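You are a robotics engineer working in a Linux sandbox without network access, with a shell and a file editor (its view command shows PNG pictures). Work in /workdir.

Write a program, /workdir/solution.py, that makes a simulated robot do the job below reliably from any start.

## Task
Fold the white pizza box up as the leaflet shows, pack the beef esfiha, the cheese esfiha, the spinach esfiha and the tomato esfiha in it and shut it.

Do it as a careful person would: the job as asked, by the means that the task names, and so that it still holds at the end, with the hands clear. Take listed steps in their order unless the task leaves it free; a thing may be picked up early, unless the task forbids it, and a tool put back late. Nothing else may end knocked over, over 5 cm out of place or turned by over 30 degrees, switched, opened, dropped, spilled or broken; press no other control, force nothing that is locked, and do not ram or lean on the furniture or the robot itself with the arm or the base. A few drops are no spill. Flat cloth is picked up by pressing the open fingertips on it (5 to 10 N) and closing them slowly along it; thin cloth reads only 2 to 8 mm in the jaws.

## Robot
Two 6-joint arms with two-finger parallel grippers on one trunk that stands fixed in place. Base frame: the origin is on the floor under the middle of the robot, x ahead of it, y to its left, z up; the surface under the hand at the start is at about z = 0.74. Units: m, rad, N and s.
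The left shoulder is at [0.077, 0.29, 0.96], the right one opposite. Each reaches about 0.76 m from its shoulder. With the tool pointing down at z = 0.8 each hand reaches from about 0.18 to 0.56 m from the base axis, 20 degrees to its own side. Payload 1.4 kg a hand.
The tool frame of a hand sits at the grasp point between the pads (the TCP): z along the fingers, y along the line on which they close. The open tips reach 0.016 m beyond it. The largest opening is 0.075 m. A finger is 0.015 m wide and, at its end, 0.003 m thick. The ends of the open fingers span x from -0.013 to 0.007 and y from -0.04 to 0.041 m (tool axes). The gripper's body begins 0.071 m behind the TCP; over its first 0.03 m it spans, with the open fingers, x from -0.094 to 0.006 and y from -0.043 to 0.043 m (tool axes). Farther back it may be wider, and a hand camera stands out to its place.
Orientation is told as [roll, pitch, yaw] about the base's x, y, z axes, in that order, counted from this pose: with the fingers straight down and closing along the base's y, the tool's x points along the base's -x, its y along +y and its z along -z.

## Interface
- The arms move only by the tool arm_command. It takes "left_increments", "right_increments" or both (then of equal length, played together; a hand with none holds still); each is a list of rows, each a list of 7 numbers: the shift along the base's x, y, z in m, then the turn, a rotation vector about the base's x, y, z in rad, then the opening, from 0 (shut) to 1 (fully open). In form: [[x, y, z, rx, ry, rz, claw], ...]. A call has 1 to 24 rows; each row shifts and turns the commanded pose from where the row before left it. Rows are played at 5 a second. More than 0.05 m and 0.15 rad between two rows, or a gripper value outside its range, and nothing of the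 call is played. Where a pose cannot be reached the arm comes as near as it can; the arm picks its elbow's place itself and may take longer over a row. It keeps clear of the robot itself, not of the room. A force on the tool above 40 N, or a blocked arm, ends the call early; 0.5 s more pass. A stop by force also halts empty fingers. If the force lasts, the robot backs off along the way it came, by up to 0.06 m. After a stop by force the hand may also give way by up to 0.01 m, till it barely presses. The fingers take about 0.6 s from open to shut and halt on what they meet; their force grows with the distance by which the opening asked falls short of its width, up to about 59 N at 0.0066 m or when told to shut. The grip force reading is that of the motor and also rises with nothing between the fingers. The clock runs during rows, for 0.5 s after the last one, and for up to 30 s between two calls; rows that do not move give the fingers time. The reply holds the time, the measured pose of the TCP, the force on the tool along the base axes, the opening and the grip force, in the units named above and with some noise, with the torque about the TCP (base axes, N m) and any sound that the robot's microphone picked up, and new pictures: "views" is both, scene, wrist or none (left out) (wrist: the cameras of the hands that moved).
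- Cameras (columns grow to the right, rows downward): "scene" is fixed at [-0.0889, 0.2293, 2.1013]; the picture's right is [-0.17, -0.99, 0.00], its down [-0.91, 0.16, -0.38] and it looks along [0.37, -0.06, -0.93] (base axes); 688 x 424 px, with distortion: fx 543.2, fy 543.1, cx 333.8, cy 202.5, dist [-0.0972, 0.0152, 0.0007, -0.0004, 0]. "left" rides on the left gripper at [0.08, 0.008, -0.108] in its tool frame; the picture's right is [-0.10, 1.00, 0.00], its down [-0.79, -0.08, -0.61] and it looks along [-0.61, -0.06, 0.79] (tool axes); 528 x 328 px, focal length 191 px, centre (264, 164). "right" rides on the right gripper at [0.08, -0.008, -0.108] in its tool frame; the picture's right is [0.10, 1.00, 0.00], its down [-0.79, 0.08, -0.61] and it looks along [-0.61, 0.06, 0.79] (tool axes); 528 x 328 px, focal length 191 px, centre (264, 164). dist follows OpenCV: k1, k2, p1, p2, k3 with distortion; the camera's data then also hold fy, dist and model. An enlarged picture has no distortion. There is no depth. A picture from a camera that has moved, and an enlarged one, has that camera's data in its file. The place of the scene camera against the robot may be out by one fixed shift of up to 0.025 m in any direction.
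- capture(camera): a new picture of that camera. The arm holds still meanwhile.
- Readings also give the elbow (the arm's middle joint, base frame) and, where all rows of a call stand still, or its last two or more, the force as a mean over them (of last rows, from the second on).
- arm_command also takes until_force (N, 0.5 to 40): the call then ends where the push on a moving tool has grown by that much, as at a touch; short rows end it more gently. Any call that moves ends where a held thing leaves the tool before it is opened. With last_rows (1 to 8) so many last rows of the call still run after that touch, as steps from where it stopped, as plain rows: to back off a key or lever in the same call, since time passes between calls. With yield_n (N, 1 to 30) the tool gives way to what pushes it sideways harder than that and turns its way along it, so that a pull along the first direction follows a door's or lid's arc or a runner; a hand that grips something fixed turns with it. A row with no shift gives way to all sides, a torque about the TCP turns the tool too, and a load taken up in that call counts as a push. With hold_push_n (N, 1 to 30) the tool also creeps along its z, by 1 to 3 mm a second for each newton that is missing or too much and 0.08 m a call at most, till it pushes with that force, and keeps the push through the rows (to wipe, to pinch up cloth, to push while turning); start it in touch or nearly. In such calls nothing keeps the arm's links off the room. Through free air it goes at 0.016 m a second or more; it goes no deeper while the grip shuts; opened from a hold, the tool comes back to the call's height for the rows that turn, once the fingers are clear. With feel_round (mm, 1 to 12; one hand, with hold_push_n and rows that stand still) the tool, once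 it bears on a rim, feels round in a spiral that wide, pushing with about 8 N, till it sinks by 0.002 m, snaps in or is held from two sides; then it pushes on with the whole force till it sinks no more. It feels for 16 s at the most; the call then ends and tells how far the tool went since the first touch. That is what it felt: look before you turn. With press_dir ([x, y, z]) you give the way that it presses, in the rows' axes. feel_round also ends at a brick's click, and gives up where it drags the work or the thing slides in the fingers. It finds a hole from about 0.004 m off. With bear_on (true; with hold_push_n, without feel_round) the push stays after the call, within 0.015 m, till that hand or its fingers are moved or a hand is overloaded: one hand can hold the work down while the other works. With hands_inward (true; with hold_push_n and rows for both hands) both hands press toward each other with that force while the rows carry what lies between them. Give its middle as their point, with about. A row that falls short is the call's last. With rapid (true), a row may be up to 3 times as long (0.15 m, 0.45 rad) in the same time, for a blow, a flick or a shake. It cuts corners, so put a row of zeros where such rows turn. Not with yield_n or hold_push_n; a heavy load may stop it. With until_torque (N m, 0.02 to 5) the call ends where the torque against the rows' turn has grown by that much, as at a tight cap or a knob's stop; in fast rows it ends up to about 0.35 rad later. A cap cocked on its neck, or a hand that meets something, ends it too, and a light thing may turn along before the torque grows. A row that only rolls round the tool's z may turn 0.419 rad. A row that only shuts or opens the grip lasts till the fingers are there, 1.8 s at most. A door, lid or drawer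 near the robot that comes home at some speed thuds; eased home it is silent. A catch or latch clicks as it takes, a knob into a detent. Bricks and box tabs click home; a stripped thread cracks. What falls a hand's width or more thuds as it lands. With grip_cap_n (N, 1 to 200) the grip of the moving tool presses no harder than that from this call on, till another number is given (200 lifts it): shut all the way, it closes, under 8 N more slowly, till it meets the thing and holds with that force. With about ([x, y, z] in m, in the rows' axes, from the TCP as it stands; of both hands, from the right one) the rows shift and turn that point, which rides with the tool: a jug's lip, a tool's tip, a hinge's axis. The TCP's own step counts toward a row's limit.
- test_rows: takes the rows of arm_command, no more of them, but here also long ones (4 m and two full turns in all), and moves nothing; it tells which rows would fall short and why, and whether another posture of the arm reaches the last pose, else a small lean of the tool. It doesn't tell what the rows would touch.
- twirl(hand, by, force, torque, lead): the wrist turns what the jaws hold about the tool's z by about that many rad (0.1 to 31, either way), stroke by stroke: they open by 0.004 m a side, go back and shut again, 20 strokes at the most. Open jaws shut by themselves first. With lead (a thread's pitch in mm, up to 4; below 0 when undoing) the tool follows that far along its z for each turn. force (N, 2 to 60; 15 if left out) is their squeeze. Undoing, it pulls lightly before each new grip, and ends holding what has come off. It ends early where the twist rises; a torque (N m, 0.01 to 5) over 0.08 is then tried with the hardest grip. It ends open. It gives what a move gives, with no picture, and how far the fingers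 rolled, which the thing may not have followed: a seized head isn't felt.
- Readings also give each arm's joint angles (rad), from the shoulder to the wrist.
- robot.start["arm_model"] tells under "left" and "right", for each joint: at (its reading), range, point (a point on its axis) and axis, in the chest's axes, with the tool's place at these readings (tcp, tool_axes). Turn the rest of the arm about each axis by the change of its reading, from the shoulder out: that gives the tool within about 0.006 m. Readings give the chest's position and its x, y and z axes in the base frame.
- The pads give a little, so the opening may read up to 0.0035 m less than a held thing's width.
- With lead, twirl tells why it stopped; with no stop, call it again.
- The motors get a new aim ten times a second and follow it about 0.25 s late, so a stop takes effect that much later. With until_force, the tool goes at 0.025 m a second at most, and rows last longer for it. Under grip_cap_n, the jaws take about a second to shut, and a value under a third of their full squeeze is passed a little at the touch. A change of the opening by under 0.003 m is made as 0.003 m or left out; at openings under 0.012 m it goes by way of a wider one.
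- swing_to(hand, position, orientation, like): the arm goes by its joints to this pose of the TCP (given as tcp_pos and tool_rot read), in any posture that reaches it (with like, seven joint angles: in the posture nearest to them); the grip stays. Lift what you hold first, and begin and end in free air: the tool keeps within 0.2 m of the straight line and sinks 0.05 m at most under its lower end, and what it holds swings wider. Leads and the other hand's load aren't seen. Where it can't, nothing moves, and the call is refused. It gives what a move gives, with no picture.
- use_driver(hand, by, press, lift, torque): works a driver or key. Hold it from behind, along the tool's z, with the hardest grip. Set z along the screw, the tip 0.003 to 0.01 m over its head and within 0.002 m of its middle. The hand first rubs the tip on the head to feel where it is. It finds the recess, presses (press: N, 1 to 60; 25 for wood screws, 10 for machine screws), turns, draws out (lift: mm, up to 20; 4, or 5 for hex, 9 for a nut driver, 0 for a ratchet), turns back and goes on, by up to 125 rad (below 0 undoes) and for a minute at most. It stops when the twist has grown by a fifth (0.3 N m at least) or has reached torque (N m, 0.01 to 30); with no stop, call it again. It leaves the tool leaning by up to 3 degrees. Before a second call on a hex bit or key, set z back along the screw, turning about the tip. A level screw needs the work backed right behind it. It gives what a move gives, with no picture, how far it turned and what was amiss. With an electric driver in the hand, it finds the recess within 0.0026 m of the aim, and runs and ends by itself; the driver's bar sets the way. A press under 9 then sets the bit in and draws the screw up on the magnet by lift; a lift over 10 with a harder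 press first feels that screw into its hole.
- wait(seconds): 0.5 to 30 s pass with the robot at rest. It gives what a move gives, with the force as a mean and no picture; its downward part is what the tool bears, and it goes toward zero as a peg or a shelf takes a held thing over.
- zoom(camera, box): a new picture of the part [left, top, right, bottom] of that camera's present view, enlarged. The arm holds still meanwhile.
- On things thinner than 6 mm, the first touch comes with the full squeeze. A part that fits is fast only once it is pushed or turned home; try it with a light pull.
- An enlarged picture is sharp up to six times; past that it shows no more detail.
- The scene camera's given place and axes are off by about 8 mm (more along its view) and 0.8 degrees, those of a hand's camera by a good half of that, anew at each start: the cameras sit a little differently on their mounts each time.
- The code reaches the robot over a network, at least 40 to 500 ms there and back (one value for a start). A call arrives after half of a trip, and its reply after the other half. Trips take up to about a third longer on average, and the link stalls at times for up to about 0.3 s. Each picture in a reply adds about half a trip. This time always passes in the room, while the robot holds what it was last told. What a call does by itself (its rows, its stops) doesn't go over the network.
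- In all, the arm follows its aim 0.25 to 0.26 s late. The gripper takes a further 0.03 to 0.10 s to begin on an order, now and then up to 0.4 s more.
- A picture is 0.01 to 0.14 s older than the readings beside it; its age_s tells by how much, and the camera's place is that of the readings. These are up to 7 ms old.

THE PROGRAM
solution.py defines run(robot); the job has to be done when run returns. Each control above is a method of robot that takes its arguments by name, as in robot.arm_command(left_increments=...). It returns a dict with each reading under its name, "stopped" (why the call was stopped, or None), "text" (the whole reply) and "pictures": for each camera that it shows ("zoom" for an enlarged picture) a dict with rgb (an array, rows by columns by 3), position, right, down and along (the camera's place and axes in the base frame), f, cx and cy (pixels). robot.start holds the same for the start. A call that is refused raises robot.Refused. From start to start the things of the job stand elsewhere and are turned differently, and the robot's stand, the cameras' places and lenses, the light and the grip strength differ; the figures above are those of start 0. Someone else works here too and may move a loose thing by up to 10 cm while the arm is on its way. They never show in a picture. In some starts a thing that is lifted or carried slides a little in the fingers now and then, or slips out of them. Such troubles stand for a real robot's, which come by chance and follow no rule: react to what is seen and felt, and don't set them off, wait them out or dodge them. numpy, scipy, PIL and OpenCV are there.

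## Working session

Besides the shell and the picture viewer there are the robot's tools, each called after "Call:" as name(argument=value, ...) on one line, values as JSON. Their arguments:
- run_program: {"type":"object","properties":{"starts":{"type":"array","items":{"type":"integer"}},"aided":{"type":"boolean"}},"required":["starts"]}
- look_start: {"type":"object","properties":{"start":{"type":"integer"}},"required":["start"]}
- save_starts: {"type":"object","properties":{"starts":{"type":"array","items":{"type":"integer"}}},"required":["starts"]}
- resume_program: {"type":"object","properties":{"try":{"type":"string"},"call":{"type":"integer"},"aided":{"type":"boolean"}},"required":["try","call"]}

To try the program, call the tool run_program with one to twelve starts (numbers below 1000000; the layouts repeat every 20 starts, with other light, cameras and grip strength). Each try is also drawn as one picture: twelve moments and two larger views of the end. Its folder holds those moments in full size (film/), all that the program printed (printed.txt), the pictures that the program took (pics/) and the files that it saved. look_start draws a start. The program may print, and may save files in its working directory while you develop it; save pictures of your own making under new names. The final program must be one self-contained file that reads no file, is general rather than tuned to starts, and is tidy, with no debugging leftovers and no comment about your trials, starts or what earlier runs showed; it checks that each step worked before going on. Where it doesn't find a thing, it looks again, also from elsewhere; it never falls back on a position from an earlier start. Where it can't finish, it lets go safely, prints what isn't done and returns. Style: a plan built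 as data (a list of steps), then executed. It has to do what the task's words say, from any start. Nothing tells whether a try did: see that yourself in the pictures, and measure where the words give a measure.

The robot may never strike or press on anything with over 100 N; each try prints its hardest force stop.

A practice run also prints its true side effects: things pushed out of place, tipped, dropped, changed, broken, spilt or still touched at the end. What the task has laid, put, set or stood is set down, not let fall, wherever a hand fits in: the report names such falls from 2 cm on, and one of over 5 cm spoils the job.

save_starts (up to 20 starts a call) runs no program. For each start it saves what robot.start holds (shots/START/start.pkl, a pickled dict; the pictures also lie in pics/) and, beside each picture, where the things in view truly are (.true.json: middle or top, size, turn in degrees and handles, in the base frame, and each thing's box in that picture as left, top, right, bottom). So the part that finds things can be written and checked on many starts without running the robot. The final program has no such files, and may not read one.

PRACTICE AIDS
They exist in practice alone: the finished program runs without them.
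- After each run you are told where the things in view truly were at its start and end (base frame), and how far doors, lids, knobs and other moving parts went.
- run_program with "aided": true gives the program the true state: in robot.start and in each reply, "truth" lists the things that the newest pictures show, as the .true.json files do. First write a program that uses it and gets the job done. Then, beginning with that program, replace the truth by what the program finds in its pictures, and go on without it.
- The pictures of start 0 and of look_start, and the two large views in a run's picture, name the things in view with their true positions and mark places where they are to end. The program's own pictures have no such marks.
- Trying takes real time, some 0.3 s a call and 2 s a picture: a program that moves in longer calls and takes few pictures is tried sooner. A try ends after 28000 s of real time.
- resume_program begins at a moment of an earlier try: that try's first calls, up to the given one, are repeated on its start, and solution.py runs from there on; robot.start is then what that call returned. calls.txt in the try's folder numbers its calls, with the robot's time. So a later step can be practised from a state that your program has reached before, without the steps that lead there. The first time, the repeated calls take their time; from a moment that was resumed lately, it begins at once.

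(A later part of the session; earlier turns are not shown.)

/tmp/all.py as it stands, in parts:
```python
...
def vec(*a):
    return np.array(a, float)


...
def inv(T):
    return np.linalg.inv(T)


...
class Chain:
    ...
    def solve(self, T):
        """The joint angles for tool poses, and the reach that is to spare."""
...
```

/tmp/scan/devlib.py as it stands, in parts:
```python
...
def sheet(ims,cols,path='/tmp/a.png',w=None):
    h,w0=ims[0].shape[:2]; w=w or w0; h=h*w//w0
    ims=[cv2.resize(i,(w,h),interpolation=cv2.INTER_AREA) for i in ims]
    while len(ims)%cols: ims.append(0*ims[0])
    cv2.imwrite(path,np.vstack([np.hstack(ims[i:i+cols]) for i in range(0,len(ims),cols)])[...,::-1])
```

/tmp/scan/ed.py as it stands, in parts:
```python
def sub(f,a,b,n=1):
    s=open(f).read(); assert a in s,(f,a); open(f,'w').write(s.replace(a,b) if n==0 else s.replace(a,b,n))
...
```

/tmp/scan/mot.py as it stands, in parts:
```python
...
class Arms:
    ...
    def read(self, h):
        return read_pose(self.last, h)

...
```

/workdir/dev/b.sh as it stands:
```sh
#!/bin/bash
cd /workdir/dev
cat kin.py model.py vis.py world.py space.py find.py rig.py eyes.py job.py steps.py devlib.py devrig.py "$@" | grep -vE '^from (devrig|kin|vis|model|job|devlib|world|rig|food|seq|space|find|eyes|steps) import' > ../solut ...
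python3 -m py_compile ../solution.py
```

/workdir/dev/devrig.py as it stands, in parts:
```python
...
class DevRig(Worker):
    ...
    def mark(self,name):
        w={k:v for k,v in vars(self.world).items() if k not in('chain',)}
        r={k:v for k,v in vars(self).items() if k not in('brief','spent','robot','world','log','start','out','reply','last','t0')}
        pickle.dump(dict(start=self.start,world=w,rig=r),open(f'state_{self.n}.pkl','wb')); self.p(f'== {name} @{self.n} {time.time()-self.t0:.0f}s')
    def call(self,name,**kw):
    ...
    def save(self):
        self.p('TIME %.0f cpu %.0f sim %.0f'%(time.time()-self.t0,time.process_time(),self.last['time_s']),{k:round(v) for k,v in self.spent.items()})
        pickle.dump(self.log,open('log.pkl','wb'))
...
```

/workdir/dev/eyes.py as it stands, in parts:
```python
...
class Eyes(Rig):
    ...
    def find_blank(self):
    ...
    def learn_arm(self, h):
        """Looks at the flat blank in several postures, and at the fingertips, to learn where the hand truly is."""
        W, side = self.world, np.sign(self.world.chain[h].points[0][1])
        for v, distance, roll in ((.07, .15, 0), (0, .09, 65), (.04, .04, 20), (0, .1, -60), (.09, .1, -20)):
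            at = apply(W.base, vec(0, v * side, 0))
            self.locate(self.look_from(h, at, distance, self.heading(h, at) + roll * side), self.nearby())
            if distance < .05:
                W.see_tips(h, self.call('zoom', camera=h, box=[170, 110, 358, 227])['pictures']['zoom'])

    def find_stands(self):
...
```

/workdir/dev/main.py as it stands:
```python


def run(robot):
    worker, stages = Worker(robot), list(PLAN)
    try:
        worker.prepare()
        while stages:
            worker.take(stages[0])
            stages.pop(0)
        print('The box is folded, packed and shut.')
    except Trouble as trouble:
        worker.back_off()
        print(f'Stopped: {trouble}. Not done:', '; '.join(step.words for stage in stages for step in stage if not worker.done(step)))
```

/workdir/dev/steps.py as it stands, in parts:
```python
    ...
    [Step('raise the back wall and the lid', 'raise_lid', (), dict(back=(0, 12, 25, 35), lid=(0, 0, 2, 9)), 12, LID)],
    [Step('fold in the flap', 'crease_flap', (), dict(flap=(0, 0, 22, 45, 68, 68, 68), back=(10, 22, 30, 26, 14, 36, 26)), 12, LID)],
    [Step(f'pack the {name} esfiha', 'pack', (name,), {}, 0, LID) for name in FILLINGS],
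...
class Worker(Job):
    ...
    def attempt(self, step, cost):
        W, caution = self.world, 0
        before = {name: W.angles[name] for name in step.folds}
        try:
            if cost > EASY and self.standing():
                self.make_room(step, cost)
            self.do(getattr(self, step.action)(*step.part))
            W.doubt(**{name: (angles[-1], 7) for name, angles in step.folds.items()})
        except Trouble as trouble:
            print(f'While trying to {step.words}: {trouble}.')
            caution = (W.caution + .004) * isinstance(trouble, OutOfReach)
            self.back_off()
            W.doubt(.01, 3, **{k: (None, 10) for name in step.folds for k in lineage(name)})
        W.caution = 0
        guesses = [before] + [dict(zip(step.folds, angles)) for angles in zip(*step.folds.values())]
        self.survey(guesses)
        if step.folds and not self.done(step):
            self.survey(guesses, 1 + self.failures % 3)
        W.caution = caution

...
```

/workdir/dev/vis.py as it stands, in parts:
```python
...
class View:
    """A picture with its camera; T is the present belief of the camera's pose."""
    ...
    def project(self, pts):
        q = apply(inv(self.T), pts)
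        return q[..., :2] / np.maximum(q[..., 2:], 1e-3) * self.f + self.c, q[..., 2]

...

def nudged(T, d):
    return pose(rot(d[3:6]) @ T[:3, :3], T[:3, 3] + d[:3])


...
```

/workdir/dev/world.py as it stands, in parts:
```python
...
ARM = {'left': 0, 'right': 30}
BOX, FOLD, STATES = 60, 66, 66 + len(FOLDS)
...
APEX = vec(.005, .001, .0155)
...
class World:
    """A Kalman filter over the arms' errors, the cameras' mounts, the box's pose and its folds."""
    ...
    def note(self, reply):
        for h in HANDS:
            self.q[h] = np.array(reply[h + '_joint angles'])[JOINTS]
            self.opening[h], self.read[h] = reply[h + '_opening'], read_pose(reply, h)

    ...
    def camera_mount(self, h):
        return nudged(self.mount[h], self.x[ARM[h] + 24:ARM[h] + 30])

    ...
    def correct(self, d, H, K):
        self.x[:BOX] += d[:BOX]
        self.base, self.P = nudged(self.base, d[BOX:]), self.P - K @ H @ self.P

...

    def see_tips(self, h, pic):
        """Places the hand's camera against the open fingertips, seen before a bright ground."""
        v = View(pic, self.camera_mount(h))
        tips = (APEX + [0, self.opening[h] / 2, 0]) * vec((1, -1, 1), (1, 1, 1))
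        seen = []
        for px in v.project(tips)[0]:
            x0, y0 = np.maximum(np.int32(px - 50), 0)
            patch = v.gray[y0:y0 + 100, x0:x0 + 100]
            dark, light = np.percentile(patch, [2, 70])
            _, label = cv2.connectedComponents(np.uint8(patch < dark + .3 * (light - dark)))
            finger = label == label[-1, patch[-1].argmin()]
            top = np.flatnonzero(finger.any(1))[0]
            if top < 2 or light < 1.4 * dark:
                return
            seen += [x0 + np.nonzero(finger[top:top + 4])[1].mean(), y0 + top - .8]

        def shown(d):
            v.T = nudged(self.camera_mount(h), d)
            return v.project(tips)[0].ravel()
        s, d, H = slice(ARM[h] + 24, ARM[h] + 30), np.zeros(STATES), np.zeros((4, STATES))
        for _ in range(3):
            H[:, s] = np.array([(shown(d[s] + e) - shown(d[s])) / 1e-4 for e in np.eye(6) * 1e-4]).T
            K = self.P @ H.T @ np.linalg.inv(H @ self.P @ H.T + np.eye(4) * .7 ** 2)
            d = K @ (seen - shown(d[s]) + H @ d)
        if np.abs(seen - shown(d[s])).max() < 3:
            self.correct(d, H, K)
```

```bash
cd /workdir/dev; cat > t90.py <<'EOF'
from devrig import *
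import sys,glob
d=sys.argv[1]; hand=sys.argv[2]; upto=int(sys.argv[3])
S=pickle.load(open(sorted(glob.glob(f'/workdir/runs/{d}/state_*.pkl'))[0],'rb')); W=World(S['start']); sd=np.sqrt(np.diag(W.P))[:60]; x0=W.x.copy()
i=ARM[hand]
for n,name,kw,r,before,pics,aim in pickle.load(open(f'/workdir/runs/{d}/log.pkl','rb')):
    if before and n<=upto and kw['camera']==hand:
        x=before['x'][i:i+30]; 
        print(n,name[0],'off',np.degrees(x[:6]),'slope',np.degrees(x[6:12]),'sag',np.round(np.degrees(x[13:17]),2).tolist(),'cam',x[24:27]*1000,np.degrees(x[27:30]),'chi %.0f'%(((x-x0[i:i+30])/(sd[i:i+30]+1e-9))**2).sum())
EOF
python3 t90.py 087_start72 left 130; python3 t90.py 087_start72 left 900 | tail -2;  for s in 63 90 76 60 65 74 77 78 95 82 89; do python3 t90.py 087_start$s left 900 | tail -1; done
```

```text
4 c off [ 0.7 -1.  -0.6  0.2  0.6 -1.2] slope [-0.   0.1 -0.   0.  -0.  -0. ] sag [0.08, 0.07, 0.4, -0.49] cam [ 1.7 -0.2 -2.5] [-0. -0.  0.] chi 2
8 c off [ 0.7 -1.1 -0.5  0.3  0.5  0.5] slope [ 0.2 -0.2  0.1  0.1  0.  -0.1] sag [0.06, 0.08, 0.41, -0.47] cam [ 1.4 -0.2 -1.9] [-0.1 -0.1  0. ] chi 2
12 c off [ 0.7 -1.3 -0.3 -0.1  0.3  0.5] slope [ 0.2 -0.3 -0.2  0.   0.  -0. ] sag [0.06, 0.1, 0.41, -0.71] cam [ 2.2  0.1 -2.8] [-0.3  0.2 -0. ] chi 3
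13 z off [ 0.7 -1.2 -0.  -0.3  0.4  0.6] slope [ 0.  -0.2 -0.1 -0.3  0.   0. ] sag [0.06, 0.09, 0.36, -0.67] cam [ 2.1 -0.8 -4.1] [-0.2  0.2  0. ] chi 3
17 c off [ 0.4 -1.9 -0.5  2.1  0.3 -1.6] slope [ 0.7  0.  -0.7 -0.2  0.   0.4] sag [0.05, -0.02, -0.28, -1.62] cam [-5.4  0.3  6.7] [-0.2 -0.2 -1.5] chi 24
21 c off [ 0.4 -2.  -0.4  1.8  0.4 -1.5] slope [ 0.7  0.  -0.7 -0.2  0.   0.4] sag [0.05, -0.01, -0.27, -1.82] cam [-5.7  0.3  6.5] [-0.2 -0.  -1.5] chi 23
25 c off [ 0.4 -2.7  0.5  1.3  0.4 -2.3] slope [-0.5  0.5 -0.3  0.2  0.   0.6] sag [0.05, 0.04, -0.25, -2.67] cam [-5.7  0.2  6.3] [-0.2  0.  -1.5] chi 28
29 c off [-0.2 -2.5  0.2  1.3  0.4 -1.3] slope [ 0.2  0.3 -0.2 -1.2 -0.   0.4] sag [0.05, 0.01, -0.54, -2.8] cam [-5.7  0.2  5.9] [-0.2  0.1 -1.4] chi 26
78 c off [ 1.5 -2.3  0.2  1.4  0.3 -0.7] slope [ 0.1  0.2 -0.3 -1.2 -0.   0.6] sag [0.05, -0.02, -0.72, -3.06] cam [-5.7  0.   5.8] [-0.3  0.2 -1.5] chi 29
82 c off [ 1.5 -2.3  0.2  1.4  0.3 -0.7] slope [ 0.1  0.2 -0.3 -1.2 -0.   0.6] sag [0.05, -0.02, -0.72, -3.06] cam [-5.7  0.   5.8] [-0.3  0.2 -1.5] chi 28
87 c off [ 1.5 -2.3  0.2  1.4  0.3 -0.7] slope [ 0.1  0.2 -0.3 -1.2 -0.   0.6] sag [0.05, -0.02, -0.72, -3.06] cam [-5.7  0.   5.8] [-0.3  0.2 -1.5] chi 28
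93 c off [ 1.3 -2.7  0.5  1.   0.3 -0.8] slope [ 0.3  0.5  0.2 -1.1 -0.   0.5] sag [0.05, 0.02, -0.4, -3.07] cam [-5.7 -0.1  5.7] [-0.4  0.2 -1.5] chi 28
118 c off [ 1.1 -2.9  1.2  0.6  0.4 -0.7] slope [ 0.6  1.2  0.4 -0.9 -0.1  0.5] sag [0.04, 0.07, -0.52, -2.85] cam [-5.3  0.1  5.1] [-0.3  0.2 -1.5] chi 29
122 c off [ 1.1 -3.1  1.3  0.6  0.4 -0.8] slope [ 0.7  1.4  0.8 -0.9 -0.1  0.6] sag [0.04, 0.1, -0.28, -2.62] cam [-5.3  0.3  5.1] [-0.2  0.2 -1.4] chi 28
127 c off [ 1.1 -3.2  1.   0.7  0.4 -0.9] slope [ 0.5  1.2  0.6 -0.9 -0.1  0.6] sag [0.07, 0.12, -0.55, -2.8] cam [-5.3  0.2  5. ] [-0.3  0.2 -1.4] chi 29
833 c off [ 0.5 -3.4  0.3 -0.6  0.3 -0.6] slope [-0.5  0.8  1.4  1.2 -1.4  0.3] sag [0.2, 0.14, 1.11, -2.79] cam [-2.2  0.8 -0.4] [-0.3  0.3 -0.9] chi 22
841 c off [ 0.5 -3.4  0.4 -0.6  0.3 -0.6] slope [-0.5  0.8  1.4  1.2 -1.4  0.3] sag [0.2, 0.13, 1.1, -2.65] cam [-2.2  0.8 -0.4] [-0.3  0.3 -0.9] chi 22
643 c off [-1.8 -0.4 -0.1  0.7 -0.5  1.5] slope [-0.5  0.   0.2  0.3 -0.5  0.1] sag [0.03, 0.09, 0.95, -1.17] cam [-5.9  1.  -0.2] [ 0.4 -0.1  0.4] chi 10
646 c off [ 0.1 -0.4 -0.8 -2.9 -0.4 -2.9] slope [-0.9 -0.1  0.3  0.3 -0.4  0.1] sag [0.05, 0.03, 0.34, -0.62] cam [-0.9  0.1 -0.3] [0.1 0.3 0. ] chi 5
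624 c off [ 0.8 -0.8  0.1 -0.6  0.7 -1.8] slope [-0.2  0.   0.2  0.3 -0.1  0. ] sag [0.05, 0.06, 0.55, -0.83] cam [-4.8 -4.1  4.5] [ 0.1 -0.   0. ] chi 6
635 c off [-1.  -0.5  0.6  0.8 -0.7  0.2] slope [-0.3  0.5  0.2  0.6 -1.   0.1] sag [-0.01, 0.09, 0.82, 1.34] cam [ 1.4  6.  -6.1] [ 0.8 -0.1 -0.4] chi 17
638 c off [-2.4 -0.1 -0.6  3.5 -0.3 -3.4] slope [-0.4 -0.2  0.1 -0.2  0.1  0. ] sag [0.04, 0.15, 0.25, -0.92] cam [ 3.2  0.9 -5.9] [-0.2 -0.   0.1] chi 10
629 c off [ 0.2 -0.3 -0.6  0.5  0.1  1.4] slope [-0.4 -0.1  0.1 -0.  -0.1  0. ] sag [0.03, 0.14, 0.76, -0.01] cam [-7.2 -0.4  4.8] [-0.2 -0.2  0.2] chi 6
622 c off [ 1.  -0.4  0.5  0.9  1.   0.9] slope [-0.3  0.4  0.1  0.5 -0.2  0.1] sag [0.02, 0.05, 0.92, -1.32] cam [ 5.3 -1.8 -1.3] [0.  0.1 0.2] chi 6
600 c off [-0.7 -0.4 -1.  -1.4 -1.8  0.7] slope [-0.2  0.1  0.2 -0.1 -0.2  0. ] sag [0.04, 0.19, 0.8, -1.47] cam [-1.6 -0.4  7.1] [-0.3  0.2  0.1] chi 6
610 c off [-1.  -0.7 -0.2 -0.6 -2.9 -1.8] slope [-0.4  0.2  0.2 -0.  -0.3  0. ] sag [0.03, 0.19, 1.07, -0.74] cam [-6.1 -3.   8.4] [ 0.1 -0.5 -0. ] chi 14
663 c off [-0.3 -1.1 -0.5 -2.9 -0.9 -1.5] slope [-0.3 -0.2  0.  -0.1 -0.1  0. ] sag [0.1, 0.06, 0.97, 0.09] cam [-1.7  1.8 -3.7] [-0.2 -0.3 -0.2] chi 6
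645 c off [-0.1 -0.1  0.1  1.9  0.6 -3.6] slope [-0.5  0.2  0.1  0.2 -0.4  0.1] sag [0.01, 0.08, 0.93, -0.93] cam [-5.2 -0.8  2.5] [0.5 0.1 0. ] chi 8
```

```bash
cd /workdir/dev; cat > t91.py <<'EOF'
from devrig import *
import sys,glob
ims=[]
def tips_seen(W,h,pic):
    v = View(pic, W.camera_mount(h))
    tips = (APEX + [0, W.opening[h] / 2, 0]) * vec((1, -1, 1), (1, 1, 1))
    seen = []
    for px in v.project(tips)[0]:
        x0, y0 = np.maximum(np.int32(px - 50), 0)
        patch = v.gray[y0:y0 + 100, x0:x0 + 100]
        dark, light = np.percentile(patch, [2, 70])
        _, label = cv2.connectedComponents(np.uint8(patch < dark + .3 * (light - dark)))
        finger = label == label[-1, patch[-1].argmin()]
        top = np.flatnonzero(finger.any(1))[0]
        seen += [x0 + np.nonzero(finger[top:top + 4])[1].mean(), y0 + top - .8]
    return v,np.array(seen),v.project(tips)[0].ravel()
def zooms(pat):
  for d in sorted(glob.glob(f'/workdir/runs/{pat}')):
    try:
        S=pickle.load(open(sorted(glob.glob(d+'/state_*.pkl'))[0],'rb')); W=World(S['start']); log=pickle.load(open(d+'/log.pkl','rb'))
    except Exception: continue
    for n,name,kw,r,before,pics,aim in log[:60]:
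        if 'left_tcp_pos' in r: W.note(r)
        if name=='zoom' and len(before['x'])==STATES:
            W.x,W.P=before['x'].copy(),before['P'].astype(float)
            yield d,n,W,kw['camera'],pics['zoom']
if __name__=='__main__':
    for d,n,W,h,pic in zooms(sys.argv[1]):
        v,seen,pred=tips_seen(W,h,pic); x0=W.x.copy(); P=W.P.copy(); W.see_tips(h,pic); dx=(W.x-x0); s=slice(ARM[h]+24,ARM[h]+30)
        print(d[-11:],h[0],np.round(seen-pred,1),'chi %.1f'%(dx[s]@np.linalg.solve(P[s,s],dx[s])),dx[s][:3]*1000,np.degrees(dx[s][3:]))
        im=v.rgb.copy()
        for p in seen.reshape(2,2): cv2.circle(im,tuple(np.int32(np.round(p))),2,(255,0,0),-1)
        for p in pred.reshape(2,2): cv2.circle(im,tuple(np.int32(np.round(p))),2,(0,0,255),-1)
        ims.append(im)
    if len(ims)<5: sheet(ims,2)
EOF
python3 t91.py "087_*"; python3 t91.py 087_start72 >/dev/null
```

```text
087_start60 l [-2.7  2.8 -2.2  3.4] chi 0.8 [0.4 0.6 0.8] [ 0.   0.  -0.1]
087_start60 r [ 7.5  3.8 11.6  6.4] chi 6.6 [-0.3 -2.6  3. ] [ 0.2 -0.1 -0.4]
087_start63 l [-3.7 -4.3 -3.5 -6.6] chi 2.4 [-1.2  1.  -0.6] [-0.1 -0.1  0.3]
087_start63 r [ 3.3  0.2  6.7 -0. ] chi 2.0 [-0.7 -0.9  1.3] [ 0.  -0.   0.1]
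087_start65 l [-2.4  0.7 -3.   1.1] chi 0.5 [ 0.3  0.7 -0.1] [-0.  -0.  -0.1]
087_start65 r [ 3.3 -3.5  3.  -3.8] chi 1.5 [-0.5 -0.6 -0.7] [ 0.  -0.1  0.1]
087_start72 l [-29.7  -9.7  -0.6  -3. ] chi 80.8 [-7.5  1.1 10.8] [ 0.  -0.4 -1.5]
087_start72 r [15.2  4.1  9.2  4.5] chi 10.3 [ 1.5 -2.8 -1.5] [ 0.2  0.1 -0.1]
087_start74 l [-7.3  1.2 -3.  -0.4] chi 1.6 [-1.   1.3  1.8] [-0.1 -0.   0.2]
087_start74 r [-3.2  0.4  5.3  2.3] chi 3.1 [-1.5 -0.1  3.4] [ 0.1 -0.1 -0.2]
087_start76 l [1.6 3.4 4.2 3.5] chi 0.8 [ 0.2 -0.7  1.4] [ 0.  0. -0.]
087_start76 r [7.5 0.2 3.1 0.3] chi 1.8 [ 1.  -1.4 -1.8] [ 0.1 -0.  -0. ]
087_start77 l [-2.   6.3  1.3  4.9] chi 1.2 [0.2 0.4 2.4] [-0.   0.   0.2]
087_start77 r [ 3.6  7.3 10.9  6. ] chi 7.3 [-0.5 -1.7  4. ] [-0.  -0.   0.2]
087_start78 l [-7.   9.9  0.4  9.2] chi 2.3 [0.1 0.9 4.4] [-0. -0.  0.]
087_start78 r [ 6.9  5.4 10.4  5.9] chi 2.5 [ 0.1 -2.   2.6] [ 0.1 -0.1 -0. ]
087_start82 l [-6.9  0.  -3.2  0.1] chi 1.7 [-0.9  1.1  1.6] [-0.  -0.  -0.1]
087_start82 r [-1.1  8.8  4.   9.2] chi 1.8 [ 0.4 -0.5  3.4] [-0.   0.1 -0.1]
087_start89 l [-3.3  4.7  2.3  4.1] chi 1.2 [-0.4  0.1  2.9] [-0. -0.  0.]
087_start89 r [12.  -7.2 12.  -5.4] chi 4.9 [-1.1 -2.4 -0.6] [ 0.3 -0.3 -0.1]
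087_start90 l [-2.   3.8  1.2  4.4] chi 0.5 [0. 0. 2.] [ 0.   0.  -0.1]
087_start90 r [-8.3  9.  -2.4  8. ] chi 2.2 [0.4 1.1 3.3] [-0.1  0.1  0.1]
087_start95 l [-3.7  5.3  0.8  5.7] chi 0.9 [0.1 0.3 2.5] [ 0.   0.  -0.1]
087_start95 r [-10.1  10.6  -2.2  10. ] chi 2.8 [0.3 1.4 4.5] [-0.1  0.1  0.1]
```

View /tmp/a.png

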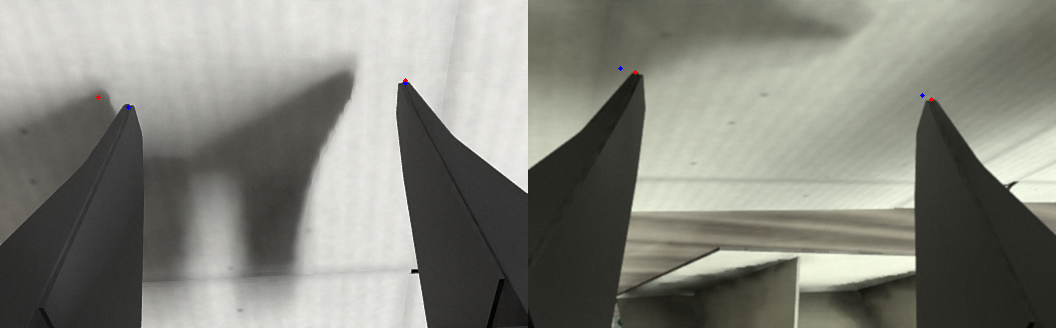

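```bash
cd /workdir/dev; cat ed.py; python3 - <<'EOF'
from ed import *
s=open('world.py').read()
i=s.index('    def see_tips(self, h, pic):')
s=s[:i]+'''    def see_tips(self, h, pics):
        """Places the hand's camera against the open fingertips, as most of these pictures show them: a shadow may hide one in some."""
        v = View(pics[0], self.camera_mount(h))
        tips = (APEX + [0, self.opening[h] / 2, 0]) * vec((1, -1, 1), (1, 1, 1))
        found = [[at for pic in pics if (at := dark_apex(View(pic).gray, px))] for px in v.project(tips)[0]]
        if not all(found):
            return
        seen = np.ravel([np.median(places, 0) for places in found])

        def shown(d):
            v.T = nudged(self.camera_mount(h), d)
            return v.project(tips)[0].ravel()
        s, d, H = slice(ARM[h] + 24, ARM[h] + 30), np.zeros(STATES), np.zeros((4, STATES))
        for _ in range(3):
            H[:, s] = np.array([(shown(d[s] + e) - shown(d[s])) / 1e-4 for e in np.eye(6) * 1e-4]).T
            K = self.P @ H.T @ np.linalg.inv(H @ self.P @ H.T + np.eye(4) * .7 ** 2)
            d = K @ (seen - shown(d[s]) + H @ d)
        if np.abs(seen - shown(d[s])).max() < 3 and d[s] @ np.linalg.solve(self.P[s, s], d[s]) < 25:
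            self.correct(d, H, K)
'''
open('world.py','w').write(s)
sub('vis.py','''def nudged(T, d):''','''def dark_apex(gray, near):
    """The top of a dark shape that reaches up to about this place before a bright ground, or None."""
    x0, y0 = np.maximum(np.int32(near - 50), 0)
    patch = gray[y0:y0 + 100, x0:x0 + 100]
    dark, light = np.percentile(patch, [2, 70])
    _, label = cv2.connectedComponents(np.uint8(patch < dark + .3 * (light - dark)))
    shape = label == label[-1, patch[-1].argmin()]
    top = np.flatnonzero(shape.any(1))[0]
    return (x0 + np.nonzero(shape[top:top + 4])[1].mean(), y0 + top - .8) if top > 1 and light > 1.4 * dark else None


def nudged(T, d):''')
sub('eyes.py','''        W, side = self.world, np.sign(self.world.chain[h].points[0][1])
''','''        W, side, tips = self.world, np.sign(self.world.chain[h].points[0][1]), []
''')
sub('eyes.py','''            if distance < .05:
                W.see_tips(h, self.call('zoom', camera=h, box=[170, 110, 358, 227])['pictures']['zoom'])
''','''            tips.append(self.call('zoom', camera=h, box=[170, 110, 358, 227])['pictures']['zoom'])
        W.see_tips(h, tips)
''')
sub('steps.py',"dict(flap=(0, 0, 22, 45, 68, 68, 68), back=(10, 22, 30, 26, 14, 36, 26))","dict(flap=(0, 0, 22, 45, 68, 68, 68, 68), back=(8, 22, 30, 26, 4, 14, 36, 26))")
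sub('main.py','    except Trouble as trouble:','    except Exception as trouble:')
EOF
cat > e31.py <<'EOF'
def run(robot):
    A=DevRig(robot)
    try:
        A.find_blank(); A.learn_arm('left'); A.mark('a'); A.find_stands(); A.learn_arm('right'); A.mark('b')
    finally: A.save()
EOF
./b.sh e31.py; grep -n "view.T\b" world.py | head -3
```

```text
def sub(f,a,b,n=1):
    s=open(f).read(); assert a in s,(f,a); open(f,'w').write(s.replace(a,b) if n==0 else s.replace(a,b,n))
def between(f,a,b,new):
    s=open(f).read(); i=s.index(a); j=s.index(b,i) if b else len(s); open(f,'w').write(s[:i]+new+s[j:])
```

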